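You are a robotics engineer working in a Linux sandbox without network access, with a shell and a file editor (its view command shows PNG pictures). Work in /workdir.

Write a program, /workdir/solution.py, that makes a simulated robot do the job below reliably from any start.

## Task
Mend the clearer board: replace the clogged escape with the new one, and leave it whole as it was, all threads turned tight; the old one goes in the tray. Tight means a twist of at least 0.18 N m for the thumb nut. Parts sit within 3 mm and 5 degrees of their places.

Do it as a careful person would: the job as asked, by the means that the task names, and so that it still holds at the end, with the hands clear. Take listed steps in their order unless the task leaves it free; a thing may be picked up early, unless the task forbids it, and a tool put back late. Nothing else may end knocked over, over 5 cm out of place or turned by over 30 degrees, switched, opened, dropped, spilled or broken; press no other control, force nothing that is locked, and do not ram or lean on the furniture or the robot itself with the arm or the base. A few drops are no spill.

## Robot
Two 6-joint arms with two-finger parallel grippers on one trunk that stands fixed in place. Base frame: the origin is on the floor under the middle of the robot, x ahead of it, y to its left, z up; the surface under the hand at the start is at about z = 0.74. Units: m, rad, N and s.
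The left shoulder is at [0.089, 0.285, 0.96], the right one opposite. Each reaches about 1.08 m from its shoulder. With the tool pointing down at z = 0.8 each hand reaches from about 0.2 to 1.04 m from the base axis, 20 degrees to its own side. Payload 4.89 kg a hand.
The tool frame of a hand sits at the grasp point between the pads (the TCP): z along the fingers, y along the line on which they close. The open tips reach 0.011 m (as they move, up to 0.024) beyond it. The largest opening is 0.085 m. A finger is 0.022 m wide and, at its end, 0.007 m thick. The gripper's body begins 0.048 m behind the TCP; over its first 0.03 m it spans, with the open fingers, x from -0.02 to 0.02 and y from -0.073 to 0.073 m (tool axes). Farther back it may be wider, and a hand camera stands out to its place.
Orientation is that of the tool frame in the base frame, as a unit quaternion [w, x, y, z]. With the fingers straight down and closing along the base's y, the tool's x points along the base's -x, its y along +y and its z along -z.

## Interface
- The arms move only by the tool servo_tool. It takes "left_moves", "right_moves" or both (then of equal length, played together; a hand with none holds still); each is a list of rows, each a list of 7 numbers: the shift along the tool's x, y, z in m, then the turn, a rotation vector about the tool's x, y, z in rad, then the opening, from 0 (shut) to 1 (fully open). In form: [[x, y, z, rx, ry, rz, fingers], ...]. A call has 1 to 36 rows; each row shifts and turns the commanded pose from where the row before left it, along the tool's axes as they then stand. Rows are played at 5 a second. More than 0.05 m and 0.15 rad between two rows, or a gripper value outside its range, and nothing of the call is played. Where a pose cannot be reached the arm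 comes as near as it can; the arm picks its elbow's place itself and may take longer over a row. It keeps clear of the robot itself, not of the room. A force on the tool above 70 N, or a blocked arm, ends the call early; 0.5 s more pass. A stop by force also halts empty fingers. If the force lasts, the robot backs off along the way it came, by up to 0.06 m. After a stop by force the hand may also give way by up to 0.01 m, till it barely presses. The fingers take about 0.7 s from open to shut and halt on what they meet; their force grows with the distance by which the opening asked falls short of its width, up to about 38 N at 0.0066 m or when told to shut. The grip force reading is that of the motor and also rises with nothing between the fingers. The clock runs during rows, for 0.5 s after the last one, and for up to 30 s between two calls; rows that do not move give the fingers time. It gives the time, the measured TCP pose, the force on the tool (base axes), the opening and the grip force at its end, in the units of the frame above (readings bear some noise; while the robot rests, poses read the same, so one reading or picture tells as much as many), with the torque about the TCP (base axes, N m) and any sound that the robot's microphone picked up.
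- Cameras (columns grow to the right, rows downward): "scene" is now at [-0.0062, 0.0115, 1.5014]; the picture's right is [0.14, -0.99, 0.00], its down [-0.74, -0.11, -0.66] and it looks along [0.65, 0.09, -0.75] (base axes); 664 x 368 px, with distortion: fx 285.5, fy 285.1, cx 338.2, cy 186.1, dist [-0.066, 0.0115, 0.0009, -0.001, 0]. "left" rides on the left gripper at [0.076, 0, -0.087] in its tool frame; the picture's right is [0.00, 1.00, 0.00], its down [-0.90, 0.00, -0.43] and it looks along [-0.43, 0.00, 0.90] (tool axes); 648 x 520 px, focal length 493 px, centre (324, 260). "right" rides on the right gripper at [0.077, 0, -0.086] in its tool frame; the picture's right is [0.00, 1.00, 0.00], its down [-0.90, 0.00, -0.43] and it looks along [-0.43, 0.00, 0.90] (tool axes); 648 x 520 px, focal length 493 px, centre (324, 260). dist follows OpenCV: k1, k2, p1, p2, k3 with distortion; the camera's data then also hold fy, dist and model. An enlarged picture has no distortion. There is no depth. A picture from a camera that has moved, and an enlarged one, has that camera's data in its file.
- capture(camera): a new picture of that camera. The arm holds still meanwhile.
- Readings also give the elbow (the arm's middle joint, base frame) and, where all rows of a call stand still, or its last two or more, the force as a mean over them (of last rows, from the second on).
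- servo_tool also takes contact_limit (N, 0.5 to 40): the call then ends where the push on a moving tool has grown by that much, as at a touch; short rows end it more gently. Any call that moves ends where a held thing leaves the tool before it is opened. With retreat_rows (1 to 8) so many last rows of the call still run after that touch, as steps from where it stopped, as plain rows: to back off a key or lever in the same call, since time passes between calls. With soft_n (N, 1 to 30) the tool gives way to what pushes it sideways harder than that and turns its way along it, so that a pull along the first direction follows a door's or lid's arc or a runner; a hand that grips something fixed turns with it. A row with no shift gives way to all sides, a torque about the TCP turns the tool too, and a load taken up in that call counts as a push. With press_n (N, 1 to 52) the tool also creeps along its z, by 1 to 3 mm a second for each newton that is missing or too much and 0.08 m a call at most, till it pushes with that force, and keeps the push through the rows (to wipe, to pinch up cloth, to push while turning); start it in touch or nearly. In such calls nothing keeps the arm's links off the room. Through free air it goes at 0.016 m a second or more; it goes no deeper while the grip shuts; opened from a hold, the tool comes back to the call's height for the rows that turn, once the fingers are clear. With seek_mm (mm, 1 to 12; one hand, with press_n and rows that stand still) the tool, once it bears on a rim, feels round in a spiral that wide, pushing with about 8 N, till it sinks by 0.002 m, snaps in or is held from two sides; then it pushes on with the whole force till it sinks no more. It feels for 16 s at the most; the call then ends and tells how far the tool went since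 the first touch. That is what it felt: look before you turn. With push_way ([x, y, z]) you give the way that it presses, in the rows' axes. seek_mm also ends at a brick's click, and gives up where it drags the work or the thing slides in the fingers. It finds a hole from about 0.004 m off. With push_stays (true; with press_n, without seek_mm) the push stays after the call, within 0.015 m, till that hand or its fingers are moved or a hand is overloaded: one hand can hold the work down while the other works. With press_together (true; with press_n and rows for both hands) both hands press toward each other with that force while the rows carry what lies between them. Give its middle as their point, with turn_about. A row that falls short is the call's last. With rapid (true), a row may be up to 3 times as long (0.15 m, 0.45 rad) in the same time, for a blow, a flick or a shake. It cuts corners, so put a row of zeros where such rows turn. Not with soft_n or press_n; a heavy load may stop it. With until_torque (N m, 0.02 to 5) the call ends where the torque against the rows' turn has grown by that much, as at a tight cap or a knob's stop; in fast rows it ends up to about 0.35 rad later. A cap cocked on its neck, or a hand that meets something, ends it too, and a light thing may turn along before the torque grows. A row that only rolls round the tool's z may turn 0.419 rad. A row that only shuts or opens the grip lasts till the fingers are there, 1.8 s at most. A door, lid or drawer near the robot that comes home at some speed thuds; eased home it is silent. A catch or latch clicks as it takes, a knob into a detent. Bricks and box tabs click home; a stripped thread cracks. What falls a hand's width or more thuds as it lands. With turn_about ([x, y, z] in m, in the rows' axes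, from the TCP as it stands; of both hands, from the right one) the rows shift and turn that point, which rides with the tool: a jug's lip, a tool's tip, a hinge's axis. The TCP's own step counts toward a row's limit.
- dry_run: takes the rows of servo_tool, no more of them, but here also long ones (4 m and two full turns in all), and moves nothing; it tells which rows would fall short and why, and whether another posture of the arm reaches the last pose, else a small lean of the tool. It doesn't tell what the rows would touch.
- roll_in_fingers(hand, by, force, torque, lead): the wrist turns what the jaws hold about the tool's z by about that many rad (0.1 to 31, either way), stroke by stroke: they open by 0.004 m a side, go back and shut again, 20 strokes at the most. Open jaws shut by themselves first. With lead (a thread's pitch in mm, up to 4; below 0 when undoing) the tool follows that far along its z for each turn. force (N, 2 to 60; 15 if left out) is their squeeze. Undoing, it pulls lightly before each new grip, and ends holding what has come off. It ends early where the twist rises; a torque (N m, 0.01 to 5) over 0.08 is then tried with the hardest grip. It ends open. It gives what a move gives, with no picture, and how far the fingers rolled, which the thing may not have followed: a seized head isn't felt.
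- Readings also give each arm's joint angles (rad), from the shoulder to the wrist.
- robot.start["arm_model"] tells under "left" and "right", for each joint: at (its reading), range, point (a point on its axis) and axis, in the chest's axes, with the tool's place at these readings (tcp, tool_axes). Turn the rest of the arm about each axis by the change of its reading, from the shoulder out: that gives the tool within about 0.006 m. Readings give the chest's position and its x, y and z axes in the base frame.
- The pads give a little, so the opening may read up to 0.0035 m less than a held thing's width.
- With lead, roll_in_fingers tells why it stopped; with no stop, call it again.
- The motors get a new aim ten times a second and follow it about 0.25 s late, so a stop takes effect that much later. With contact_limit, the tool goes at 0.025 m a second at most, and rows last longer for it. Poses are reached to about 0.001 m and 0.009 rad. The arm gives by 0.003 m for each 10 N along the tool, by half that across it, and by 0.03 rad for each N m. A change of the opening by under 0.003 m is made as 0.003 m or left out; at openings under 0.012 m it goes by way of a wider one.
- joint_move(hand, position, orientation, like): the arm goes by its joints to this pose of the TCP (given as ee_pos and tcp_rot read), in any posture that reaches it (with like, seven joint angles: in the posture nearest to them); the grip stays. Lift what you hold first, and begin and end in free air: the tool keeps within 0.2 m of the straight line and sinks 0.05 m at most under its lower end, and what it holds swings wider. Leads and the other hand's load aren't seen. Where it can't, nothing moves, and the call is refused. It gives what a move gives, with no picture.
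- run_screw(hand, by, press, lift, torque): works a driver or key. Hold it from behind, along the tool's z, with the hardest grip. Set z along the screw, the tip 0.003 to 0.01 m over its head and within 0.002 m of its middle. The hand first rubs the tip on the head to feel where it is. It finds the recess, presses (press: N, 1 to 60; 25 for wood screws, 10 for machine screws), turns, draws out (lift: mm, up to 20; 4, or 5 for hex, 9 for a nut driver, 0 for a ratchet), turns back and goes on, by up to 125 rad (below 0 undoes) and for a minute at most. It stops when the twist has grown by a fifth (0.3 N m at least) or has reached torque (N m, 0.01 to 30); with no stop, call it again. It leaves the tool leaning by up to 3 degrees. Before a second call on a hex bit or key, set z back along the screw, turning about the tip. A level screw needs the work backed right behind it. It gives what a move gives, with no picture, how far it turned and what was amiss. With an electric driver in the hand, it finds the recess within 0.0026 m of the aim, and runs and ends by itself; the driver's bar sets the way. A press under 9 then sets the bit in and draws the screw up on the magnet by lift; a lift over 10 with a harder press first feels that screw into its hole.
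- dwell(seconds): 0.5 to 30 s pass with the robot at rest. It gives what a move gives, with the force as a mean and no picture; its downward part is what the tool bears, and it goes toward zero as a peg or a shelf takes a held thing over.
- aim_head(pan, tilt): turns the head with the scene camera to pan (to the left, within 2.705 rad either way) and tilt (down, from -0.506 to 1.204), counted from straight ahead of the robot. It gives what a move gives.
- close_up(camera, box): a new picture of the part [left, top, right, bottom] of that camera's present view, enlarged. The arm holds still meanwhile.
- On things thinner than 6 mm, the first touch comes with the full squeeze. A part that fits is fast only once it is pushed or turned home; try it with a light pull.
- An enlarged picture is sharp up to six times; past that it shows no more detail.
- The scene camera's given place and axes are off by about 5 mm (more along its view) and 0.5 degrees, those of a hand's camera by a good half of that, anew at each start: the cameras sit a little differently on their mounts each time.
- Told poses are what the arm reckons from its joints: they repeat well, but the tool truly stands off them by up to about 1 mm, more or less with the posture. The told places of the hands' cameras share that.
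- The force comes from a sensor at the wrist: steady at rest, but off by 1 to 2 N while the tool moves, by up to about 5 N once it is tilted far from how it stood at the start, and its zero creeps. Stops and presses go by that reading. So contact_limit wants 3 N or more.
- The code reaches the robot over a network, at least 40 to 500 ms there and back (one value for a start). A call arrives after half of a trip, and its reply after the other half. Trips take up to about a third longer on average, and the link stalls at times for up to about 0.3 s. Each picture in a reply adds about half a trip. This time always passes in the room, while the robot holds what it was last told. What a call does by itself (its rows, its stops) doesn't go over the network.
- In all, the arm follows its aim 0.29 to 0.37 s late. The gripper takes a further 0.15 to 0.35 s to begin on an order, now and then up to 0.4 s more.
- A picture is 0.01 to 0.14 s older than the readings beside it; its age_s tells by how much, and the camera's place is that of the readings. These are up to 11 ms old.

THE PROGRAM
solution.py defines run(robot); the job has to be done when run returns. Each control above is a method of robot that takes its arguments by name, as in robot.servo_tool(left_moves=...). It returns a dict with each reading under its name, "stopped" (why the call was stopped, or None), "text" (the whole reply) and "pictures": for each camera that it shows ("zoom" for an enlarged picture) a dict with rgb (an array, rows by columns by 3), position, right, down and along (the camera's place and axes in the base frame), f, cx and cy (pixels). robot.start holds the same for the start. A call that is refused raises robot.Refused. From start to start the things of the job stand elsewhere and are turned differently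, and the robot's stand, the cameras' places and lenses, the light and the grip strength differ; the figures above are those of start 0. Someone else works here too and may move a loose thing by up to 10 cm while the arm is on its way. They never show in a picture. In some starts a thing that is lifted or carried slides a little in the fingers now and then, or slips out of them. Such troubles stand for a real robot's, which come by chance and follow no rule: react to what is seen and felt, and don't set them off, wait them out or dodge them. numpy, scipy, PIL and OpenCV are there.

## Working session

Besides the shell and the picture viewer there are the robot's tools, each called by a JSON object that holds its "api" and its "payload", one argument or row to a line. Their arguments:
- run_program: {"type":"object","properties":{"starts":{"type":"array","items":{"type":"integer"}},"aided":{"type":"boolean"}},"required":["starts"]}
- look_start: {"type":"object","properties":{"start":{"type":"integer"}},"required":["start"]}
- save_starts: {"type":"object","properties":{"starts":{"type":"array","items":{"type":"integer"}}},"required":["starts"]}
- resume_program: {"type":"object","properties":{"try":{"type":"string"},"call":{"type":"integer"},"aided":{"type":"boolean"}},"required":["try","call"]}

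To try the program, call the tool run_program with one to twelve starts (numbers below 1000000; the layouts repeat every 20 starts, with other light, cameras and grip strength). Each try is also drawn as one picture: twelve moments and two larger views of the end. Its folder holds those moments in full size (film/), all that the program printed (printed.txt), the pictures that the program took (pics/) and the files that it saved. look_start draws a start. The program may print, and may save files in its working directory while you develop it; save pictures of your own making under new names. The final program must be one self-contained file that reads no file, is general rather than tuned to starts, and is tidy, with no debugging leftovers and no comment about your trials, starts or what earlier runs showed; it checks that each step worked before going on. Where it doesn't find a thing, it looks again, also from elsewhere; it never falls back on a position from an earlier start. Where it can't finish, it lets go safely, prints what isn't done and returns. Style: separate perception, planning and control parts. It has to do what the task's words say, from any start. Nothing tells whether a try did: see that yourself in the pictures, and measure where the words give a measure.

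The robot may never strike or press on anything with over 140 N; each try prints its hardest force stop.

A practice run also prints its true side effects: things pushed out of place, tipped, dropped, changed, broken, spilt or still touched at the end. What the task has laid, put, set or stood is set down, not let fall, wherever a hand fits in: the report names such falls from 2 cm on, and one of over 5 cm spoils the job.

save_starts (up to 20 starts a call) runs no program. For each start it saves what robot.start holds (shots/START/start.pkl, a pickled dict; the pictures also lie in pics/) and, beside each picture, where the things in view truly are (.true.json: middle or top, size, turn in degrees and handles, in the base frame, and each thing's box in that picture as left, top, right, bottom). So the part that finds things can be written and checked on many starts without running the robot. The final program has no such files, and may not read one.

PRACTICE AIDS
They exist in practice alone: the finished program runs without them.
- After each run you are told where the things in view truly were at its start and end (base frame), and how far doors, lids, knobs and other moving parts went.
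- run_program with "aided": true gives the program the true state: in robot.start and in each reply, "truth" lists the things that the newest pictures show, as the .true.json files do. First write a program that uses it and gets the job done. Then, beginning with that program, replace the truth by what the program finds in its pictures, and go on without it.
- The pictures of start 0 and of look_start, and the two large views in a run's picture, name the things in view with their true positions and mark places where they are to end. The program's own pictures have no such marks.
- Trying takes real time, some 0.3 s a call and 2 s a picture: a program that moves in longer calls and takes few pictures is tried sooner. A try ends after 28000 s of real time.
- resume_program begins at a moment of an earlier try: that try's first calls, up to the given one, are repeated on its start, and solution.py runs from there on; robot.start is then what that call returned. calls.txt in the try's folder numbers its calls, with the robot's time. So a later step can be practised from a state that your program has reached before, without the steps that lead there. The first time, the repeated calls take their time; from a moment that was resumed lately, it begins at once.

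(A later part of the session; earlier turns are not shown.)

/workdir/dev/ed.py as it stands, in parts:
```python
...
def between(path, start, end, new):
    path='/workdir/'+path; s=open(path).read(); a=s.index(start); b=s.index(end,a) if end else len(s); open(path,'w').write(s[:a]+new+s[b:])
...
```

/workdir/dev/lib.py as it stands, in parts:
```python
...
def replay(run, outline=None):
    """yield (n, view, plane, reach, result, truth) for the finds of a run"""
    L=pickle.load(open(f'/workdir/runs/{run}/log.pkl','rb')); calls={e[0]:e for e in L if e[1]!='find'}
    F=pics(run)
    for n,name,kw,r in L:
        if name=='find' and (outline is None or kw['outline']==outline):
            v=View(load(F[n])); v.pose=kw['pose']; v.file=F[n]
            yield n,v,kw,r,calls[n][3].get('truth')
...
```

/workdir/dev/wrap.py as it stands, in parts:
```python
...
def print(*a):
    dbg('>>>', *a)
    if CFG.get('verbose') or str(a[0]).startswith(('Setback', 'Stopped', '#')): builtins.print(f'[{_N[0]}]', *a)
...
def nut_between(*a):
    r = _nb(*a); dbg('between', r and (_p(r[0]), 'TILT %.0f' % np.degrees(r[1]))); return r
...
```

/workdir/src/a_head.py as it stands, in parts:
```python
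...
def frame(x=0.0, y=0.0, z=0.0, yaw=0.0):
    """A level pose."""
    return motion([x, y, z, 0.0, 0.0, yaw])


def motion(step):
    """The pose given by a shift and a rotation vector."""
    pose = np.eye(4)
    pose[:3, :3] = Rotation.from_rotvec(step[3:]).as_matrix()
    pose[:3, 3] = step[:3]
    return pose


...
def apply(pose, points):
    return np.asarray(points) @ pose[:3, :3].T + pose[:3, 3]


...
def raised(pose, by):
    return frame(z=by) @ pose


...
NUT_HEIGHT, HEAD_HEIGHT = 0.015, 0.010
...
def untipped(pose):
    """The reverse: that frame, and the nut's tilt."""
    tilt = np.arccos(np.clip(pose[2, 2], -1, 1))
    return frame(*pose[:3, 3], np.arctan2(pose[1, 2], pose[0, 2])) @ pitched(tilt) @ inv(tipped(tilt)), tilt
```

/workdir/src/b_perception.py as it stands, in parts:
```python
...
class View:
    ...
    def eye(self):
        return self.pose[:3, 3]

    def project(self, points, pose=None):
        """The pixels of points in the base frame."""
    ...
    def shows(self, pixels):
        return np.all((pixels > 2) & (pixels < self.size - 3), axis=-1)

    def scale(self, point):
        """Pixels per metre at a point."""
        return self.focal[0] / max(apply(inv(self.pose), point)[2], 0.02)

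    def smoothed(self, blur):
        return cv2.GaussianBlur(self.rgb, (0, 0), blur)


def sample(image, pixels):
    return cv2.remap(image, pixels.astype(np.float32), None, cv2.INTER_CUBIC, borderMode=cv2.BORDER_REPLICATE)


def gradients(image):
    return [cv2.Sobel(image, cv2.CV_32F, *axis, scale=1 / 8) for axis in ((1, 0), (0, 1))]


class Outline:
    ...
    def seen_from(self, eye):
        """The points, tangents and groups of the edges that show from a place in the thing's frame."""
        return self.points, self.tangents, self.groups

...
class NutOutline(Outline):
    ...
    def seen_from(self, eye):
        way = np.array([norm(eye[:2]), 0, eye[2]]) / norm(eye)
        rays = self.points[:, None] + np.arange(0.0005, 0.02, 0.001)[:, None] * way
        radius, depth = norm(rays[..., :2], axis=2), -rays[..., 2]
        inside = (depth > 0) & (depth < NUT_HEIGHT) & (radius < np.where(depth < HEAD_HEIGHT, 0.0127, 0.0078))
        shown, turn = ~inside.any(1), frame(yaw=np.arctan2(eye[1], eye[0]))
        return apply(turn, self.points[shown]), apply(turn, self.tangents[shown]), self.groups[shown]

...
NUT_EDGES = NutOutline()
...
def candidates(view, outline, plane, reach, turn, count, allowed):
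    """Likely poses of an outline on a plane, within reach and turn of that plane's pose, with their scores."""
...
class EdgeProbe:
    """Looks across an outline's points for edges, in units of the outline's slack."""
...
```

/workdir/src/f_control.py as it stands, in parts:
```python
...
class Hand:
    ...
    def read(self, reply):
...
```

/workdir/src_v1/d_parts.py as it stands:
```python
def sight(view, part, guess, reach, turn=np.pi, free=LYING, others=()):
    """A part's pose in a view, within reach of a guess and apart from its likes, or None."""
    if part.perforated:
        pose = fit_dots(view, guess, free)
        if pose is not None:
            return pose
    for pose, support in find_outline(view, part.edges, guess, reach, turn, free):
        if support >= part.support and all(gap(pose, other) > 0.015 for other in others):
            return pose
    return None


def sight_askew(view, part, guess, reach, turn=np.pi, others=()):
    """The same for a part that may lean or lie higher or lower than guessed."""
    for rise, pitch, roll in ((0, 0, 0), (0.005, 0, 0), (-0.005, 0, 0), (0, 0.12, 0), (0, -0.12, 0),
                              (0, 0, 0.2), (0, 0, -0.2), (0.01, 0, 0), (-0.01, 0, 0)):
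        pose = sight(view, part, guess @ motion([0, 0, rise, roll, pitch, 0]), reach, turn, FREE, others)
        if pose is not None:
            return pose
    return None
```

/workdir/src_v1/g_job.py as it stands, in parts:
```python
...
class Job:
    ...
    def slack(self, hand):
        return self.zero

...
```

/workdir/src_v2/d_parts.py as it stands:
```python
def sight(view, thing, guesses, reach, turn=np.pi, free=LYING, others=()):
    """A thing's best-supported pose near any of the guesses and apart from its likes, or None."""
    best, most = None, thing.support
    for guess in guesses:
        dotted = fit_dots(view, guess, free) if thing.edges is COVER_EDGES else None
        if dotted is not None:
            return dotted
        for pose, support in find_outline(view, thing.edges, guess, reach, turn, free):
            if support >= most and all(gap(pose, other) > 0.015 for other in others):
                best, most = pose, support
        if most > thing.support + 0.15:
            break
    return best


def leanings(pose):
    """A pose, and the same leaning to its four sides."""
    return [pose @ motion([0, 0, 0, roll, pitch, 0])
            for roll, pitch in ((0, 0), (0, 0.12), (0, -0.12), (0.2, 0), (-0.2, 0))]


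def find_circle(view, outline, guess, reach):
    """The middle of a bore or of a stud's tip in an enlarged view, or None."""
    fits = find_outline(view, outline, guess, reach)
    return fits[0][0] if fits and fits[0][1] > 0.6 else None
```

```bash
cd /workdir; cat src/g_job.py
```

```text
# ------------------------------------------------------------------- the job

ATTEMPTS = 8
TIGHT = 0.26        # N m; a margin over the 0.18 asked for


class Job:
    """The steps of the repair."""

    def __init__(self, robot):
        self.head = Head(robot)
        self.left, self.right = Hand(robot, "left"), Hand(robot, "right")
        self.rim = Thing("board", BOARD_EDGES, 0.7, FRAME_TOP - TABLE)
        self.tray = Thing("tray", TRAY_EDGES, 0.7, TRAY_RIM - TABLE)
        self.old, self.new = make_escape("clogged escape", 0.45), make_escape("new escape", 0.55)
        self.cover = make_cover()
        self.nuts = [Nut("left nut", 0.06), Nut("right nut", -0.06)]
        self.parts = [self.old, self.new, self.cover, *self.nuts]
        self.board = None

    def steps(self):
        """What is to be done, in its order: a name, the hand, and one attempt at it."""
        left, right = self.left, self.right
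        return [("gauging the right hand's camera", right, lambda: self.calibrate(right)),
                ("gauging the left hand's camera", left, lambda: self.calibrate(left)),
                ("undoing the left nut", left, lambda: self.take_off_nut(left, self.nuts[0])),
                ("undoing the right nut", left, lambda: self.take_off_nut(left, self.nuts[1])),
                ("taking off the cover", left, lambda: self.take_off_cover(left)),
                ("putting the clogged escape in the tray", right, lambda: self.scrap_old(right)),
                ("fitting the new escape", left, lambda: self.fit(left, self.new, FLOOR)),
                ("fitting the cover", left, lambda: self.fit(left, self.cover, FLOOR + self.new.height)),
                ("tightening the left nut", left, lambda: self.fit_nut(left, 0)),
                ("tightening the right nut", left, lambda: self.fit_nut(left, 1))]

    @property
    def ahead(self):
        """The heading across the board, away from the robot."""
        return yaw_of(self.board) - np.pi / 2

    def persist(self, hand, action):
        """Do something until it has worked, tidying up and looking again after each setback."""
        (self.right if hand is self.left else self.left).go_home()
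        for attempt in range(ATTEMPTS):
            try:
                if attempt:
                    self.free_hand(hand)
                    self.find_board(hand)
                return action()
            except Setback as setback:
                print("Setback:", setback)
        raise Unfinished("there were too many setbacks")

    # ---- finding

    def survey(self):
        """Find the board, the new escape and the tray roughly, with the hands out of the way."""
        for hand in (self.left, self.right):
            hand.go_home()
        rim = self.head.search(self.rim)
        if rim is None:
            raise Unfinished("the board is nowhere to be seen")
        self.board = board_like(rim)
        self.old.pose = levelled(self.board, FLOOR + self.old.height)
        for nut, stud in zip(self.nuts, studs_of(self.board)):
            nut.pose = levelled(stud, COVER_TOP + nut.height)
        for thing in (self.new, self.tray):
            thing.pose = self.head.search(thing, self.beside_board)

    def beside_board(self, points):
        return ~within(self.board, points, 0.24, 0.125)

    def place_board(self, pose):
        """Take on a new measure of the board; what lies on it has moved along."""
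        shift = board_like(pose) @ inv(self.board)
        for part in self.parts:
            if part.pose is not None and on_board(self.board, part.pose):
                part.pose = shift @ part.pose
        self.board = board_like(pose)

    def find_board(self, hand):
        self.rim.pose = levelled(self.board, FRAME_TOP)
        self.place_board(self.locate(hand, self.rim, self.ahead, 0.28))

    def find_seated_cover(self, hand, height):
        self.cover.pose = levelled(self.board, COVER_TOP)
        self.place_board(self.locate(hand, self.cover, self.ahead, height))
        self.cover.pose = levelled(self.board, COVER_TOP)

    def calibrate(self, hand):
        """Learn how a hand's camera sits, from the perforations of the fixed cover."""
        self.find_seated_cover(hand, 0.15)
        cover, tools, views = levelled(self.board, COVER_TOP), [], []
        for pose in calibration_poses(cover, self.ahead):
            hand.move(pose, exact=False)
            tools.append(hand.pose)
            views.append(hand.look())
        sightings = [(view, *dots) for view in views if (dots := cover_dots(view, cover)) is not None]
        if len(sightings) < 6:
            raise Setback("the cover's perforations do not show")
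        mount, cover, misfit = fit_mount(sightings, cover)
        if misfit > 1.0:
            raise Setback("the views of the cover disagree")
        hand.adjust(mount, fit_offset(tools, views), COVER_TOP - cover[2, 3])
        self.place_board(cover)

    def locate(self, hand, thing, heading, height):
        """Bring the hand over a thing and tell its pose as seen from there."""
        for expected in self.guesses(hand, thing):
            for _ in range(3):
                pose = None if expected is None else self.inspect(hand, thing, expected, heading, height)
                if pose is None:
                    break
                turned = not thing.round and abs(wrap(yaw_of(pose) - yaw_of(expected), np.pi)) > 0.3
                if norm(pose[:3, 3] - expected[:3, 3]) < 0.02 and not turned:
                    thing.pose, thing.fallen = pose, False
                    return pose
                expected = pose
        raise Setback(f"the {thing.name} is nowhere to be seen")

    def guesses(self, hand, thing):
        """Where a thing may be: at its last place, or where it shows from higher up or to the head."""
        yield thing.pose
        for number, spot in enumerate(search_spots(self.board, self.board if thing.pose is None else thing.pose)):
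            hand.travel(viewpoint(levelled(spot, FLOOR), 0.14 + thing.edges.radius, 0.0), exact=False)
            yield self.spot(hand.look(), thing, *thing.stances(spot, 0.12), FREE)
            if number == 0 and not thing.round:
                hand.go_home()
                yield self.head.search(thing, self.beside_board if thing in (self.tray, self.new) else None)

    def inspect(self, hand, thing, expected, heading, height):
        """Look for a thing from close above a place; from aside for a nut, which mirrors the fingers."""
        if isinstance(thing, Part):
            heading = yaw_of(turned_for(thing, expected, heading) @ thing.nominal)
        hand.travel(viewpoint(expected, height, heading, 0.05 * thing.round), exact=False)
        view = hand.look()
        pose = None if thing.fallen else self.spot(view, thing, [expected], 0.03, LYING)
        return self.spot(view, thing, *thing.stances(expected, 0.06), FREE) if pose is None else pose

    def spot(self, view, thing, planes, reach, free):
        """A thing's pose in a view, apart from those that could be mistaken for it, or None."""
        likes = [part.pose for part in self.parts
                 if part is not thing and part.edges is thing.edges and part.pose is not None]

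        def allowed(points):
            return apart(view, points, likes) & (within(self.board, points, 0.4, 0.2) | (not thing.round))

        return sight(view, thing, planes, reach, free=free if isinstance(thing, Part) else LYING, allowed=allowed)

    def find_nut(self, hand, nut):
        """Measure where a nut is and how it is tilted, from two sides."""
        for heading in self.ahead + np.array([0, 1, -1]):
            guess = self.locate(hand, nut, heading, 0.08)
            views = [hand.look(guess[:3, 3], 0.03)]
            hand.move(viewpoint(guess, 0.08, heading, -0.05), exact=False)
            found = nut_between(views + [hand.look(guess[:3, 3], 0.03)], guess)
            if found is not None:
                nut.pose, nut.tilt = found
                return
        raise Setback(f"the views of the {nut.name} disagree")

    def find_studs(self, hand, target, which=(0, 1)):
        """Measure the board anew by its studs, looking past the held part."""
        part = hand.load
        tool = levelled(target, OVER_STUDS + part.height) @ part.grasp
        axes = frame(yaw=yaw_of(tool))[:3, :2]
        studs = studs_of(self.board)
        for index in which:
            ahead = (studs[index] - tool)[:3, 3] @ axes[:, 0]
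            hand.move(frame(*axes @ np.add(part.sight_line, [ahead, 0])) @ tool, pace=0.025)
            seen = find_circle(hand.look(studs[index][:3, 3], 0.016), STUD_EDGES, studs[index], 0.009)
            if seen is None:
                raise Setback("a stud is not where the board was last seen")
            shift = frame(*(seen - studs[index])[:2, 3])
            for moved in (0, 1) if index == which[0] else (index,):
                studs[moved] = shift @ studs[moved]
        if abs(gap(*studs) - STUD_SPAN) > 0.001:
            raise Setback("the studs were not seen at their true distance")
        self.place_board(board_from(*studs))

    def check_grasp(self, hand):
        """Measure how the held part sits in the fingers."""
        part = hand.load
        expected = hand.pose @ inv(part.grasp)
        if part.round:
            pose = find_circle(hand.look(expected[:3, 3], 0.016), BORE_EDGES, expected, 0.003)
            if pose is None or gap(pose, expected) > 0.0015:
                raise Setback(f"the {part.name} has slid in the fingers")
        else:
            guesses = [lean for up in (0, -0.005, 0.005, -0.01) for lean in leanings(raised(expected, up))]
            pose = sight(hand.look(), part, guesses, 0.015, 0.1, FREE)
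            if pose is None:
                raise Setback(f"the {part.name} is not seen in the fingers")
        part.grasp = inv(pose) @ hand.pose

    # ---- handling

    def reach_round(self, hand, part, goal):
        """Put the open fingers round a part, with the tool at a goal."""
        hand.set_fingers(part.width + 0.014)
        hand.move(raised(goal, 0.03))
        if hand.feel_to(goal, pace=0.004) and hand.pose[2, 3] > goal[2, 3] + 0.004:
            raise Setback(f"the fingers met something beside the {part.name}")

    def grasp(self, hand, part, goal):
        self.reach_round(hand, part, goal)
        hand.close_on(part)
        part.grasp = inv(part.pose) @ hand.pose

    def pick(self, hand, part, heading):
        """Take an escape or the cover up, and see how it sits in the fingers."""
        hand.set_fingers(max(hand.opening, part.width + 0.014))
        part.pose = turned_for(part, self.locate(hand, part, heading, 0.08), heading)
        self.grasp(hand, part, part.pose @ part.nominal)
        self.lift(hand)
        self.check_grasp(hand)

    def pick_nut(self, hand, nut):
        """Take a nut up: undo it if it is on a stud, and stand it up first if it has tipped over."""
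        other, = (one for one in self.nuts if one is not nut)
        hand.set_fingers(max(hand.opening, nut.width + 0.014))
        self.find_seated_cover(hand, 0.08)
        for _ in range(8):
            self.find_nut(hand, nut)
            stand = self.board @ STAND
            yaw = yaw_of(nut.pose if nut.on_side else stand)
            if nut.upright and any(gap(nut.pose, stud) < 0.006 for stud in studs_of(self.board)):
                self.unscrew(hand, nut)
            elif not nut.upright and gap(nut.pose, stand) < 0.02 and abs(wrap(yaw - yaw_of(stand))) < 0.35:
                self.turn_up(hand, nut, yaw)
                continue
            else:
                nut.pose = frame(*nut.pose[:3, 3], yaw)
                self.grasp(hand, nut, nut_grasp(self.board, nut, other, self.ahead))
            self.lift(hand)
            if nut.upright:
                return
            self.set_down(hand, stand if nut.on_side else turned_for(nut, stand, self.ahead))
        raise Setback(f"the {nut.name} cannot be stood up")

    def turn_up(self, hand, nut, yaw):
        """Take a tipped nut with the hand leaning, swing the hand over, and set the nut down again."""
        before, after = righting(nut, yaw)
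        self.grasp(hand, nut, before)
        hand.move(raised(before, 0.015), raised(after, 0.015))
        hand.feel_to(raised(after, -0.003), pace=0.0015)
        hand.let_go()
        hand.rise(0.04)

    def lift(self, hand):
        """Raise the held part until it is clear, unless it is held fast."""
        part, start = hand.load, hand.aim
        pose = hand.pose @ inv(part.grasp)
        rise = clearance(self.board, pose) + part.height - pose[2, 3]
        if rise > 0.001 and hand.feel_to(raised(start, rise), limit=5.0, pace=0.005):
            hand.feel_to(start, limit=15.0)
            self.release(hand)
            raise Setback(f"the {part.name} is held fast")

    def carry(self, hand, target):
        """Bring the held part over a place."""
        part = hand.load
        for pose in loaded_route(self.board, part, hand.aim @ inv(part.grasp), target):
            hand.move(pose @ part.grasp, pace=0.025)

    def lower(self, hand, target):
        """Lower the held part toward a pose until it bears."""
        goal = target @ hand.load.grasp
        hand.move(raised(goal, hand.aim[2, 3] - goal[2, 3]))
        hand.feel_to(raised(goal, -0.008), pace=0.0015)

    def bears_at(self, hand, target):
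        """Whether the lowered part has come to bear at a pose's height, even if it slid on the way."""
        def there():
            return abs((hand.pose @ inv(hand.load.grasp) - target)[2, 3]) < 0.002

        if not there():
            self.check_grasp(hand)
        return there()

    def release(self, hand):
        hand.load.pose = hand.pose @ inv(hand.load.grasp)
        hand.let_go()
        hand.rise(0.03)

    def set_down(self, hand, target):
        part = hand.load
        self.carry(hand, target)
        self.lower(hand, target)
        self.release(hand)
        part.pose = levelled(part.pose, target[2, 3])

    def lay_aside(self, hand):
        """Set the held part down at its place of rest on the board's floor."""
        part = hand.load
        lengthwise = part.edges is ESCAPE_EDGES
        self.set_down(hand, turned_for(part, self.board @ part.rest, self.ahead - lengthwise * hand.sign * np.pi / 2))

    def free_hand(self, hand):
        """After a setback: let go of a nut that is on its thread, and set anything else down."""
        if hand.load is None:
            return
        if hand.load.threaded:
            self.release(hand)
        elif tilt_of(hand.aim) > 0.4:
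            hand.put_down()
        else:
            self.lift(hand)
            self.lay_aside(hand)

    # ---- taking apart

    def take_off_nut(self, hand, nut):
        self.pick_nut(hand, nut)
        self.lay_aside(hand)

    def unscrew(self, hand, nut):
        """Undo a nut stroke by stroke, until it comes away."""
        nut.pose = turned_for(nut, nut.pose, self.ahead)
        self.reach_round(hand, nut, nut.pose @ nut.nominal)
        for _ in range(14):
            self.regrip(hand, nut, -hand.SWING)
            self.turn_nut(hand, 2 * hand.SWING)
            if not self.held_by_thread(hand):
                return
        raise Unfinished(f"the {nut.name} does not come off")

    def regrip(self, hand, nut, wound):
        """Take a fresh hold of a nut on its thread, with the wrist at that angle."""
        if hand.load is not None:
            hand.let_go()
        hand.wind(wound, (nut.pose @ nut.nominal)[2, 3])
        nut.threaded = True
        hand.close_on(nut)

    def turn_nut(self, hand, angle, **options):
        """Turn the held nut along its thread. Tells whether that was cut short."""
        nut, before = hand.load, hand.wound
        stopped = hand.roll(angle, LEAD, **options)
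        underside = nut.pose[2, 3] - nut.height + LEAD * (hand.wound - before)
        nut.pose = levelled(nut.pose, np.clip(underside, COVER_TOP, THREAD_START) + nut.height)
        return stopped

    def held_by_thread(self, hand):
        """Pull lightly at the held nut; if it is fast, come back."""
        hand.load.threaded = False
        for steps in (1, 2, 3):
            hand.nudge(0.002)
            if hand.pull > 3.0:
                hand.load.threaded = True
                hand.nudge(-0.002 * steps)
                return True
        return False

    def take_off_cover(self, hand):
        self.pick(hand, self.cover, self.ahead)
        self.lay_aside(hand)

    def scrap_old(self, hand):
        old = self.old
        hand.set_fingers(hand.FULL)
        self.find_tray(hand)
        self.pick(hand, old, self.ahead + np.pi / 2)
        target = turned_for(old, levelled(self.tray.pose, TRAY_FLOOR + old.height), np.pi / 4)
        self.carry(hand, target)
        self.check_grasp(hand)
        self.lower(hand, target)
        if not self.bears_at(hand, target):
            raise Setback("the tray's floor was not felt")
        self.release(hand)
        self.locate(hand, old, hand.heading, 0.1)
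        self.find_tray(hand)
        if not in_tray(self.tray.pose, old.pose):
            raise Setback(f"the {old.name} does not lie in the tray")

    def find_tray(self, hand):
        yaw = 0.0 if self.tray.pose is None else yaw_of(self.tray.pose)
        self.locate(hand, self.tray, wrap(yaw + np.pi / 4, np.pi) + np.pi / 4, 0.18)

    # ---- putting together

    def fit(self, hand, part, underside):
        """Slide the new escape or the cover down over both studs."""
        lengthwise = part is self.new

        def seat():
            heading = self.ahead - lengthwise * np.pi / 2
            return turned_for(part, levelled(self.board, underside + part.height), heading)

        self.pick(hand, part, -np.pi / 4 if lengthwise else self.ahead)
        self.carry(hand, seat())
        for _ in range(3):
            self.find_studs(hand, seat())
            self.check_grasp(hand)
            self.lower(hand, seat())
            if self.bears_at(hand, seat()):
                break
            self.lift(hand)
        else:
            raise Setback(f"the {part.name} does not slide over the studs")
        self.release(hand)
        if gap(self.locate(hand, part, hand.heading, 0.08), self.board) > 0.003:
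            raise Setback(f"the {part.name} does not sit in its place")

    def fit_nut(self, hand, index):
        nut = self.nuts[index]

        def over_stud():
            pose = raised(studs_of(self.board)[index], nut.height)
            return turned_for(nut, pose, min(hand.SWING - 0.15 - hand.bearing, 2.9))

        self.pick_nut(hand, nut)
        self.carry(hand, over_stud())
        for _ in range(3):
            self.find_studs(hand, over_stud(), [index])
            self.check_grasp(hand)
            self.lower(hand, over_stud())
            hand.roll(-hand.SWING - hand.wound, pace=0.3, press_n=4)
            if self.held_by_thread(hand):
                break
            self.lift(hand)
        else:
            raise Setback(f"the {nut.name} does not take the thread")
        nut.pose = levelled(over_stud(), THREAD_START + nut.height - 0.001)
        self.run_down(hand, nut)
        self.release(hand)

    def run_down(self, hand, nut):
        """Turn a started nut, stroke by stroke, until it bears on the cover and is tight."""
        self.regrip(hand, nut, hand.SWING)
        for _ in range(16):
            stopped = self.turn_nut(hand, -hand.SWING - hand.wound, pace=0.3, until_torque=0.1)
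            self.regrip(hand, nut, hand.SWING)
            if stopped and self.tighten(hand):
                if nut.pose[2, 3] > COVER_TOP + nut.height + 0.0015:
                    raise Setback(f"the {nut.name} jams on its thread")
                return
        raise Setback(f"the {nut.name} does not get tight")

    def tighten(self, hand):
        """Turn on in small steps for as long as the twist grows. Tells whether the nut got tight."""
        twists = []
        while len(twists) < 8 or max(twists[-4:]) > max(twists[:-4]) + 0.015:
            self.turn_nut(hand, -0.06)
            twists.append(hand.twist)
            if min(twists[-2:]) > TIGHT - 0.02 and hand.twist > TIGHT:
                return True
        return np.median(twists[-5:]) > TIGHT - 0.04

    def withdraw(self):
        """Set down whatever is still held, and take the hands clear."""
        for hand in (self.left, self.right):
            try:
                self.free_hand(hand)
            except Setback:
                if hand.load is not None:
                    hand.put_down()
            hand.go_home()


def run(robot):
    job = Job(robot)
    steps = job.steps()
    try:
        job.survey()
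        while steps:
            print(steps[0][0])
            job.persist(*steps[0][1:])
            steps.pop(0)
    except (Unfinished, Setback, robot.Refused) as trouble:
        print(f"Stopped, as {trouble}. Not done: {', '.join(step[0] for step in steps)}.")
    job.withdraw()
```

```bash
cd /workdir; cat dev/wrap.py dev/ed.py dev/lib.py dev/seg.sh dev/t_nut3.py; ls runs | tail -30; nproc
```

```text
# ---- development logging
import pickle, sys, traceback, builtins, json, zlib
np.set_printoptions(precision=2, suppress=True, linewidth=200)
CFG = json.load(open('/workdir/dev/cfg.json'))
_SEEN = set(); _LOG = []; _TXT = []; _N = [0]; _JOB = []; _RNG = []; _TRUTH = {}
def dbg(*a): _TXT.append(f'[{_N[0]}] ' + ' '.join(str(x) for x in a))
def print(*a):
    dbg('>>>', *a)
    if CFG.get('verbose') or str(a[0]).startswith(('Setback', 'Stopped', '#')): builtins.print(f'[{_N[0]}]', *a)
def _p(T): return None if T is None else '(%.1f %.1f %.1f | %.1f tilt %.1f)' % (*T[:3, 3] * 1e3, np.degrees(yaw_of(T)), np.degrees(np.arccos(np.clip(T[2, 2], -1, 1))))
class _Spy:
    def __init__(self, robot): self._r = robot; self.start = robot.start; self.Refused = robot.Refused; self.drops = 0
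    def raw(self, name, kw):
        r = getattr(self._r, name)(**kw); _N[0] += 1
        _LOG.append((_N[0], name, kw, {k: v for k, v in r.items() if k != 'pictures'}))
        h = 'left' if 'left_moves' in kw else 'right' if 'right_moves' in kw else None
        if h:
            rows = np.array(kw[h + '_moves'])
            extra = [l for l in r['text'].split('\n') if not l.startswith(('left', 'right', 'chest', 'head', 'time_s', 'stopped in'))]
            dbg('  ', h[0], 't%.0f' % r['time_s'], len(rows), 'rows', {k: v for k, v in kw.items() if 'moves' not in k} or '', np.array(r[h + '_ee_pos']) * 1e3, 'j7', r[h + '_joint angles'][-1], 'F', r[h + '_ft_force'], 'Tz', r[h + '_ft_torque'][2], 'w', r[h + '_grip_width'], r[h + '_grasp_force'], (r['stopped'] or '').replace('the force on the tool changed by as much as was asked', 'TOUCH').split('; the commanded')[0][:120], extra or '')
        elif 'truth' in r and name != 'aim_head':
            now = {(t['name'][:7], *t['centre'], t['yaw'], t.get('tilt')) for t in r['truth'] if 'centre' in t and t['name'][:4] in ('clea', 'new ', 'perf', 'thum', 'clog', 'tray')}
            if now - _SEEN: dbg('   TRUE', sorted(now - _SEEN)); _SEEN.update(now)
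        return r
    def __getattr__(self, name):
        def call(**kw):
            h = 'left' if 'left_moves' in kw else 'right' if 'right_moves' in kw else None
            if h and CFG.get('drop') and _JOB and self.drops < CFG.get('most', 5):
                hand = getattr(_JOB[0], h); rows = np.array(kw[h + '_moves']); rng = _RNG[0]; part = hand.load
                way = norm(rows[:, :3], axis=1).sum()
                if part is not None and not part.threaded and 'press_n' not in kw and way > 0.005 and any(w in part.name for w in CFG.get('which', [''])) and rng.random() < CFG['drop'] * (0.4 + way / 0.1):
                    k = int(rng.integers(0, max(1, len(rows) - 1))); self.drops += 1
                    cut = np.r_[rows, np.c_[np.zeros((4, 6)), np.full(4, rows[0, 6])]][:k + 3].copy(); cut[k:, 6] = (part.width + 0.008) / 0.085
                    print('# injected drop of', part.name)
                    self.raw(name, {**kw, h + '_moves': cut[:36].tolist()})
                    r = dict(self.raw(name, {h + '_moves': [[0] * 6 + [float(cut[-1, 6])]] * 2}))
                    r['stopped'] = 'the held thing left the tool'; r[h + '_grip_width'] = hand.opening
                    return r
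            return self.raw(name, kw)
        return call
_fo = find_outline
_names = {id(v): k for k, v in list(globals().items()) if isinstance(v, Outline)}
def find_outline(view, outline, planes, reach, *a, **k):
    r = _fo(view, outline, planes, reach, *a, **k)
    _LOG.append((_N[0], 'find', dict(pose=view.pose, outline=_names[id(outline)], plane=planes[0], planes=planes, reach=reach, a=a), r))
    if not _IN[0]: dbg('  find', _names[id(outline)], _p(planes[0]), [round(float(q), 2) for _, q in r[:4]], _p(r[0][0]) if r else None)
    return r
_IN = [0]; _si = sight
def sight(view, thing, guesses, *a, **k):
    _IN[0] = 1; n = len(_LOG); r = _si(view, thing, guesses, *a, **k); _IN[0] = 0
    dbg('  sight', thing.name, len(guesses), _p(guesses[len(guesses) // 6]), '->', _p(r), [[round(float(q), 2) for _, q in e[3][:3]] for e in _LOG[n:]]); return r
_nb = nut_between
def nut_between(*a):
    r = _nb(*a); dbg('between', r and (_p(r[0]), 'TILT %.0f' % np.degrees(r[1]))); return r
_fo2 = fit_offset
def fit_offset(*a):
    r = _fo2(*a); dbg('offset', r * 1e3); return r
_fm = fit_mount
def fit_mount(s, c):
    r = _fm(s, c); dbg('MOUNT', len(s), step_of(r[0]) * 1e3, _p(r[1]), 'rms %.2f' % r[2]); return r
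def _trace(cls, name, after):
    f = getattr(cls, name)
    def g(self, *a, **k):
        r = f(self, *a, **k); dbg(name, after(self, r, *a)); return r
    setattr(cls, name, g)
_trace(Job, 'check_grasp', lambda s, r, h, *a: (h.load.name, step_of(inv(h.load.grasp) @ h.load.nominal) * [1e3, 1e3, 1e3, 57.3, 57.3, 57.3]))
_trace(Job, 'lower', lambda s, r, h, t: (h.load.name, round(float((h.pose @ inv(h.load.grasp) - t)[2, 3]) * 1e3, 1)))
_trace(Job, 'find_studs', lambda s, r, *a: _p(s.board))
_trace(Job, 'turn_up', lambda s, r, *a: '')
_init = Job.__init__
def _init2(self, robot): _init(self, robot); _JOB.append(self)
Job.__init__ = _init2
_steps = Job.steps
def _scenario(job):
    steps, L, rng, nut = _steps(job), job.left, _RNG[0], job.nuts[0]
    def drop():
        if L.load is None: return
        spot = studs_of(job.board)[0] @ frame(*rng.uniform([-0.02, -0.065], [0.07, 0.065]), 0.012 + 0.015, 0)
        lean = rng.uniform(0, 0.9) * (rng.random() < 0.7)
        L.move(frame(*spot[:3, 3], job.ahead + rng.uniform(-1, 1)) @ raised(pitched(lean), 0.006 * (lean > 0)) @ nut.nominal)
        nut.pose, nut.fallen = levelled(spot), True; print('# drop'); L.let_go(); L.play([np.zeros(6)] * 5)
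    def breakaway(nut):
        job.find_nut(L, nut); nut.pose = turned_for(nut, nut.pose, job.ahead); job.reach_round(L, nut, nut.pose @ nut.nominal)
        job.regrip(L, nut, 0.0); tw = []
        for _ in range(14): job.turn_nut(L, 0.06); tw.append(round(-L.twist * 100))
        job.release(L); print('# breakaway', nut.name, tw)
    if CFG.get('mode') == 'nutdrop':
        pick = ('pick', L, lambda: job.pick_nut(L, nut))
        return [steps[1], pick] + [('drop', L, drop), pick] * CFG['n'] + [('aside', L, lambda: job.lay_aside(L)), steps[8]] + [('undo', L, lambda n=n: breakaway(n)) for n in job.nuts]
    return steps
Job.steps = _scenario
_run = run
def run(robot):
    _RNG.append(np.random.default_rng(zlib.crc32(robot.start['pictures']['left']['rgb'].tobytes()) + CFG.get('seed', 0)))
    try: _run(_Spy(robot))
    except Exception: builtins.print(traceback.format_exc()[-700:]); dbg(traceback.format_exc())
    open('dbg.txt', 'w').write('\n'.join(_TXT)); pickle.dump(_LOG, open('log.pkl', 'wb'))
def sub(path, old, new, count=1):
    path='/workdir/'+path; s=open(path).read(); assert old in s, (path, old); open(path,'w').write(s.replace(old,new,count))
def between(path, start, end, new):
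    path='/workdir/'+path; s=open(path).read(); a=s.index(start); b=s.index(end,a) if end else len(s); open(path,'w').write(s[:a]+new+s[b:])
B,C,D,E,F,G='src/b_perception.py','src/c_dots.py','src/d_parts.py','src/e_planning.py','src/f_control.py','src/g_job.py'

A='src/a_head.py'
import sys, glob, json, time
sys.path.insert(0,'/workdir/dev')
from vis import load
from PIL import Image, ImageDraw
for f in sorted(glob.glob('/workdir/src/[a-y]_*.py')): exec(compile(open(f).read(), f, 'exec'))
np.set_printoptions(precision=4, suppress=True, linewidth=170)
def truths(s):
    T={}
    for f in glob.glob(f'/workdir/shots/{s%20}/pics/*.true.json'):
        for t in json.load(open(f))['things']:
            if 'centre' in t: T.setdefault(t['name'],t)
    return T
def draw(view, fits, up=1, crop=None, text=''):
    im=cv2.resize(view.rgb.astype(np.uint8),None,fx=up,fy=up,interpolation=cv2.INTER_CUBIC)
    for o,p in fits:
        for u,v in (view.project(apply(p,o.points))+.5)*up-.5:
            if abs(u)<1e4 and abs(v)<1e4: cv2.circle(im,(int(round(u*16)),int(round(v*16))),12,(255,0,0),-1,cv2.LINE_AA,4)
    cv2.putText(im,text,(4,14),0,0.5,(0,255,255),1)
    return im
def sheet(ims, cols=3, w=530, out='/workdir/pics/m.png'):
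    h=max(int(w*i.shape[0]/i.shape[1]) for i in ims); M=np.zeros((h*((len(ims)+cols-1)//cols),w*cols,3),np.uint8)
    for k,i in enumerate(ims):
        i=cv2.resize(i,(w,int(w*i.shape[0]/i.shape[1])),interpolation=cv2.INTER_AREA); M[k//cols*h:k//cols*h+i.shape[0],k%cols*w:k%cols*w+w]=i
    Image.fromarray(M).save(out)
import pickle
def replay(run, outline=None):
    """yield (n, view, plane, reach, result, truth) for the finds of a run"""
    L=pickle.load(open(f'/workdir/runs/{run}/log.pkl','rb')); calls={e[0]:e for e in L if e[1]!='find'}
    F=pics(run)
    for n,name,kw,r in L:
        if name=='find' and (outline is None or kw['outline']==outline):
            v=View(load(F[n])); v.pose=kw['pose']; v.file=F[n]
            yield n,v,kw,r,calls[n][3].get('truth')
def pics(run):
    L=pickle.load(open(f'/workdir/runs/{run}/log.pkl','rb'))
    fs=sorted([f for f in glob.glob(f'/workdir/runs/{run}/pics/*.png') if not f.split('/')[-1].startswith('000')],key=lambda f:int(f.split('/')[-1].split('_')[0]))
    ns=[e[0] for e in L if e[1] in('capture','close_up')]
    assert len(ns)==len(fs),(len(ns),len(fs))
    return dict(zip(ns,fs))
def pics2(run):
    """call number -> picture file, by calls.txt"""
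    fs=sorted([f for f in glob.glob(f'/workdir/runs/{run}/pics/*.png') if not f.split('/')[-1].startswith('000')],key=lambda f:int(f.split('/')[-1].split('_')[0]))
    ns=[int(l.split()[0].rstrip(':.')) for l in open(f'/workdir/runs/{run}/calls.txt') if 'capture' in l or 'close_up' in l]
    assert len(ns)==len(fs),(len(ns),len(fs))
    return dict(zip(ns,fs))
def show(items, cols=3, w=430):
    ims=[]
    for run,n in items:
        im=np.array(Image.open(pics2(run)[n]).convert('RGB')); cv2.putText(im,f'{run} {n}',(4,18),0,0.6,(0,255,255),1); ims.append(im)
    sheet(ims,cols,w)
import re
def from_dbg(run, outline):
    """(n, view, plane, logged line) reconstructed from dbg.txt (left hand only)"""
    F=pics2(run); mount=np.eye(4); err=0
    for l in open(f'/workdir/runs/{run}/dbg.txt'):
        n=int(l[1:l.index(']')]) if l[0]=='[' else 0
        m=re.search(r'\] (?:mount|MOUNT) \d+ \[(.*?)\] \(\S+ \S+ (\S+)',l)
        if m: mount=motion(np.array(m[1].split(),float)/1e3); err=float(m[2])/1e3-COVER_TOP
        m=re.search(r'find '+outline+r' \((\S+) (\S+) (\S+) \| (\S+)',l)
        if m:
            p=load(F[n]); p['position']=np.array(p['position'])-[0,0,err]
            yield n,View(p,mount),frame(*[float(m[i])/1e3 for i in (1,2,3)],np.radians(float(m[4]))),l
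#!/bin/sh
# seg.sh run from to : lines of dbg.txt between call numbers
awk -v a=$2 -v b=$3 '{n=substr($1,2)+0; if(n>=a && n<=b) print}' /workdir/runs/$1/dbg.txt | cut -c1-${4:-210}
exec(open('dev/lib.py').read())
from multiprocessing import Pool
def items(run):
    for n,v,kw,r,tr in replay(run,'NUT_EDGES'):
        if len(kw['planes'])==27: yield run,n,v,kw,[np.array(t['centre']) for t in tr if t['name'].startswith('thumb')]
data=[d for run in ('018_start6','018_start7','018_start15','018_start9') for d in list(items(run))[:24]]
def chance(v,pose):
    probe=EdgeProbe(v,NUT_EDGES.slack,pose); pts,tan,g=NUT_EDGES.seen_from(apply(inv(pose),v.eye)); out=[]
    for d in ([1,1],[1,-1],[-1,1],[-1,-1]):
        px,_,way,found=probe(frame(*np.array(d)*0.002)@pose,pts,tan,1.5); out.append((found&(abs(way)<1)).mean())
    return np.mean(out)
def job(k):
    run,n,v,kw,T=data[k]
    c=sorted([p for pl in kw['planes'] for p in candidates(v,NUT_EDGES,pl,kw['reach'],np.pi,4,None)],key=lambda p:-p[1])[:10]
    out=[]
    for pose,score in c:
        f,s=fit_outline(v,NUT_EDGES,pose,FREE)
        true=any(norm(v.project(apply(f,[0,0,-.0075]))-v.project(t))/v.scale(t)<0.005 for t in T)
        out.append((true,score,s,chance(v,f)))
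    return run,n,out
with Pool(4) as P: R=P.map(job,range(len(data)))
for run,n,out in R[::2]:
    f=lambda L:' '.join('%.2f/%.2f/%.2f'%o[1:] for o in L[:3])
    print(run[4:],n,'TRUE',f([o for o in out if o[0]]),' FALSE',f(sorted([o for o in out if not o[0]],key=lambda o:-o[2])[:2]))
A=np.array([o for _,_,out in R for o in out],float)
for t in (1,0): print(t,'score',np.round(np.percentile(A[A[:,0]==t,1],[5,50,95,100]),2),'supp',np.round(np.percentile(A[A[:,0]==t,2],[5,50,95,100]),2),'s-c',np.round(np.percentile((A[:,2]-A[:,3])[A[:,0]==t],[5,50,95,100]),2))
012_start3
013_start0
013_start14
013_start3
014_start0
014_start14
014_start3
015_start0
015_start1
015_start14
015_start2
015_start3
015_start4
016_start10
016_start11
016_start13
016_start15
016_start16
016_start18
016_start19
016_start5
016_start6
016_start7
016_start8
016_start9
017_start10
018_start15
018_start6
018_start7
018_start9
2
```

```bash
cd /workdir; cat > /tmp/e1.py <<'EOF'
exec(open('/workdir/dev/ed.py').read())
between(B,'class EdgeProbe:',None,'''class EdgeProbe:
    """Looks across an outline's points for a view's edges, in units of the outline's slack."""

    def __init__(self, view, outline, pose):
        self.view, self.outline = view, outline
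        self.unit = max(1.0, outline.slack * view.scale(pose[:3, 3]))
        self.image = view.smoothed(0.55 * self.unit)
        self.grain = self.unit * np.median(norm(np.dstack(gradients(self.image))[::3, ::3], axis=2))

    def match(self, pose, span):
        """Pair each point with the likeliest edge within a span. Tells how many have one."""
        self.points, tangents, self.groups = self.outline.seen_from(apply(inv(pose), self.view.eye))
        pixels = self.view.project(apply(pose, self.points))
        along = self.view.project(apply(pose, self.points + 1e-4 * tangents)) - pixels
        along *= self.unit / (norm(along, axis=1, keepdims=True) + 1e-9)
        self.normals = along[:, ::-1] * [1, -1]
        ways = np.arange(-span - 1, span + 1.01, 0.5)
        line = pixels[:, None] + ways[:, None] * self.normals[:, None]
        before, middle, after = (sample(self.image, line + shift * along[:, None]) for shift in (-1, 0, 1))
        profile = (before + middle + after) / 3
        slope = norm(profile[:, 2:] - profile[:, :-2], axis=2)
        low, peak, high, ways = slope[:, :-2], slope[:, 1:-1], slope[:, 2:], ways[2:-2]
        sideways = norm(after - before, axis=2)[:, 2:-2] / 2
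        is_edge = (peak >= low) & (peak > high) & (peak > 1.6 * self.grain + 0.3) & (peak > 1.5 * sideways)
        strength = is_edge * np.sqrt(peak) * np.exp(-(ways / span) ** 2)
        pick = np.arange(len(pixels)), strength.argmax(1)
        bend = np.maximum(2 * peak[pick] - low[pick] - high[pick], 1e-9)
        way = ways[pick[1]] + 0.25 * (high[pick] - low[pick]) / bend
        self.edges = pixels + way[:, None] * self.normals
        self.shown = self.view.shows(pixels)
        self.paired = (strength[pick] > 0) & self.shown
        return self.paired.sum()

    def misses(self, pose):
        """How far each point lies from its edge."""
        shifts = self.view.project(apply(pose, self.points)) - self.edges
        return (shifts * self.normals).sum(1) / self.unit ** 2

    def support(self, pose):
        """The share of the outline that is borne out, in its worst group of edges."""
        self.match(pose, 1.5)
        borne = self.paired & (np.abs(self.misses(pose)) < 1)
        return min(borne[group].sum() / max(self.shown[group].sum(), 0.6 * group.sum())
                   for group in (self.groups == g for g in set(self.groups)))


LYING, FREE = (0, 1, 5), (0, 1, 2, 3, 4, 5)


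def fit_outline(views, outline, pose, free):
    """Pull an outline onto the edges of one or more views. Gives its pose and its support."""
    axes = outline.slack * np.diag([1, 1, 1, *[1 / outline.radius] * 3])[list(free)]
    probes = [EdgeProbe(view, outline, pose) for view in views]

    def moved(values):
        return frame(*pose[:3, 3]) @ motion(values @ axes) @ frame(*-pose[:3, 3]) @ pose

    def misfit(values):
        return np.concatenate([probe.misses(moved(values))[probe.paired] for probe in probes] + [0.1 * values])

    for span in (5, 5, 4, 3, 2, 2):
        if min(probe.match(pose, span) for probe in probes) < 12:
            return pose, 0.0
        fit = least_squares(misfit, np.zeros(len(axes)), loss="cauchy", f_scale=span / 4, max_nfev=10)
        pose = moved(fit.x)
    return pose, min(probe.support(pose) for probe in probes)


def best_first(scored):
    return sorted(scored, key=lambda pair: -pair[1])


def find_outline(view, outline, planes, reach, turn=np.pi, free=LYING, count=4, allowed=None):
    """The fits of an outline near some poses, each with its support, the best first."""
    found = best_first(pair for plane in planes
                       for pair in candidates(view, outline, plane, reach, turn, count, allowed))
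    return best_first(fit_outline([view], outline, pose, free) for pose, _ in found[:3 * count])


''')
between(D,'def nut_between(',None,'''def nut_between(views, guess):
    """A nut's upright frame and its tilt from two enlarged views, or None unless both bear it out."""
    planes = [raised(guess, up) for up in (0, -0.005, 0.005)]
    fits = [find_outline(view, NUT_EDGES, planes, 0.012, free=FREE) for view in views]
    if not all(fits):
        return None
    heads = [fit[0][0] @ frame(z=-HEAD_HEIGHT / 2) for fit in fits]
    ways = [head[:3, 3] - view.eye for head, view in zip(heads, views)]
    across = [np.eye(3) - np.outer(way, way) / (way @ way) for way in ways]
    middle = inv(sum(across)) @ sum(part @ view.eye for part, view in zip(across, views))
    seeds = [frame(*middle - head[:3, 3]) @ head @ frame(z=HEAD_HEIGHT / 2) for head in heads]
    pose, support = best_first(fit_outline(views, NUT_EDGES, seed, FREE) for seed in seeds)[0]
    return untipped(pose) if support > 0.6 else None


''')
EOF
python3 /tmp/e1.py
cat > dev/t_nb.py <<'EOF'
exec(open('dev/lib.py').read())
from multiprocessing import Pool
def items(run):
    Z=[(n,v,kw,tr) for n,v,kw,r,tr in replay(run,'NUT_EDGES') if abs(kw['reach']-0.012)<1e-6]
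    for a,b in zip(Z[::2],Z[1::2]): yield run,a[0],[a[1],b[1]],a[2]['plane'],[t for t in (a[3] or [])+(b[3] or []) if t['name'].startswith('thumb')]
data=[d for run in sys.argv[1:] for d in items(run)]
_f=fit_outline; S=[]
def fit_outline(v,*a):
    r=_f(v,*a)
    if len(v)==2: S.append(r)
    return r
def job(k):
    run,n,views,g,T=data[k]; S.clear(); r=nut_between(views,g)
    p=best_first(S)[0][0] if S else g
    c=apply(p,[0,0,-.0075]); t=min(T,key=lambda t:norm(c-t['centre'])) if T else None
    return '%s %d %s tilt %s true %s err %s'%(run[4:],n,[round(float(s),2) for _,s in S],r and round(np.degrees(r[1])),t and t.get('tilt'),t and np.round((c-t['centre'])*1e3,1))
with Pool(2) as P: print('\n'.join(P.map(job,range(len(data)))))
EOF
time python3 dev/t_nb.py 018_start6 018_start7 018_start9 018_start15 | head -90
```

```text
start6 36 [] tilt None true 0 err [-0.8  0.9 -1.5]
start6 95 [] tilt None true 0 err [-1.2  1.4 -0.1]
start6 116 [] tilt None true 0 err [-54.2 100.4 -26.6]
start6 163 [] tilt None true 90 err [-118.4  208.9   10.6]
start6 196 [] tilt None true 90 err [-119.   210.9   13.3]
start6 229 [] tilt None true 90 err [-119.   208.7   11.3]
start6 258 [] tilt None true 90 err [-119.6  211.    13.7]
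start6 279 [] tilt None true 90 err [-17.   93.4 -34.8]
start6 288 [] tilt None true 90 err [ 1.8  1.6 -3.7]
start6 303 [] tilt None true 90 err [-3.   4.3 -2.2]
start6 316 [] tilt None true 0 err [-0.8  0.5 -1.6]
start6 334 [] tilt None true 90 err [-4.6  1.3 -2.2]
start6 348 [] tilt None true 90 err [-6.   1.4 -0.2]
start6 362 [] tilt None true 90 err [-5.7  1.5  0.1]
start6 376 [] tilt None true 90 err [-5.7  1.8 -0.4]
start6 390 [] tilt None true 90 err [-4.9  0.8 -1.4]
start6 404 [] tilt None true 90 err [-5.6  1.9 -0.1]
start6 418 [] tilt None true 90 err [-4.6  1.5 -2. ]
start6 432 [] tilt None true 90 err [-4.9  0.8 -1.6]
start7 36 [] tilt None true 0 err [ 1.2  0.6 -1.4]
start7 95 [] tilt None true 0 err [0.9 1.2 1.6]
start7 112 [] tilt None true 0 err [ 1.3  0.9 -0.5]
start7 129 [] tilt None true 0 err [ 35.  118.5 -21.8]
start7 138 [] tilt None true 90 err [-3.   0.  -2.1]
start7 153 [] tilt None true 90 err [ 0.6  4.7 -2.2]
start7 166 [] tilt None true 0 err [0.4 1.6 1.2]
start7 171 [] tilt None true 0 err [0.6 0.7 0.1]
start7 189 [] tilt None true 37 err [ 0.5  2.4 -1.7]
start7 204 [] tilt None true 0 err [1.2 1.3 0.9]
start7 222 [] tilt None true 0 err [1.2 1.2 0.4]
start7 240 [] tilt None true 0 err [ 0.7  1.  -0.8]
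start7 294 [] tilt None true 0 err [0.1 1.4 2.3]
start7 320 [] tilt None true 0 err [0.1 0.6 1.4]
start9 36 [] tilt None true 0 err [ 0.4  1.  -2.1]
start9 95 [] tilt None true 0 err [ 0.3  1.5 -1.9]
start9 112 [] tilt None true 0 err [-0.1  1.5 -0. ]
start9 123 [] tilt None true 0 err [ 0.5  1.1 -1.7]
start9 134 [] tilt None true 0 err [ 0.8  1.3 -1.6]
start9 145 [] tilt None true 0 err [ 0.4  1.2 -1.3]
start9 156 [] tilt None true 0 err [ 0.2  1.  -1.8]
start9 167 [] tilt None true 0 err [ 0.5  1.  -1.5]
start9 178 [] tilt None true 0 err [ 0.2  1.2 -1.5]
start9 189 [] tilt None true 0 err [ 0.5  1.2 -1.6]
start15 36 [] tilt None true 0 err [-1.1 -0.3 -1.5]
start15 95 [] tilt None true 180 err [-1.6  0.2  0.9]
start15 110 [] tilt None true 180 err [-1.9  0.2  0.7]
start15 123 [] tilt None true 90 err [-1.9  3.5 -1.8]
start15 136 [] tilt None true 0 err [-0.7 -0.4 -1.7]
start15 154 [] tilt None true 90 err [-3.1 -0.6 -4.5]
start15 169 [] tilt None true 90 err [-1.9  4.  -1.6]
start15 182 [] tilt None true 0 err [-1.1 -0.3 -1.1]
start15 200 [] tilt None true 0 err [-0.8 -0.8 -1.5]
start15 217 [] tilt None true 0 err [-1.  -0.5 -1.9]
start15 234 [] tilt None true 38 err [-2.8 -0.3 -4.1]
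start15 248 [] tilt None true 14 err [-0.7 -0.4 -3. ]
start15 262 [] tilt None true 14 err [-0.6 -0.7 -4.1]
start15 276 [] tilt None true 14 err [-0.6 -0.6 -3.9]
start15 290 [] tilt None true 0 err [-1.5 -0.1 -0.2]
start15 308 [] tilt None true 0 err [-0.4 -1.  -1.8]
start15 360 [] tilt None true 0 err [-1.5  0.6  0.5]
start15 386 [] tilt None true 0 err [-0.8 -0.4 -1.1]
real	0m41.007s
user	1m12.196s
sys	0m2.195s
```

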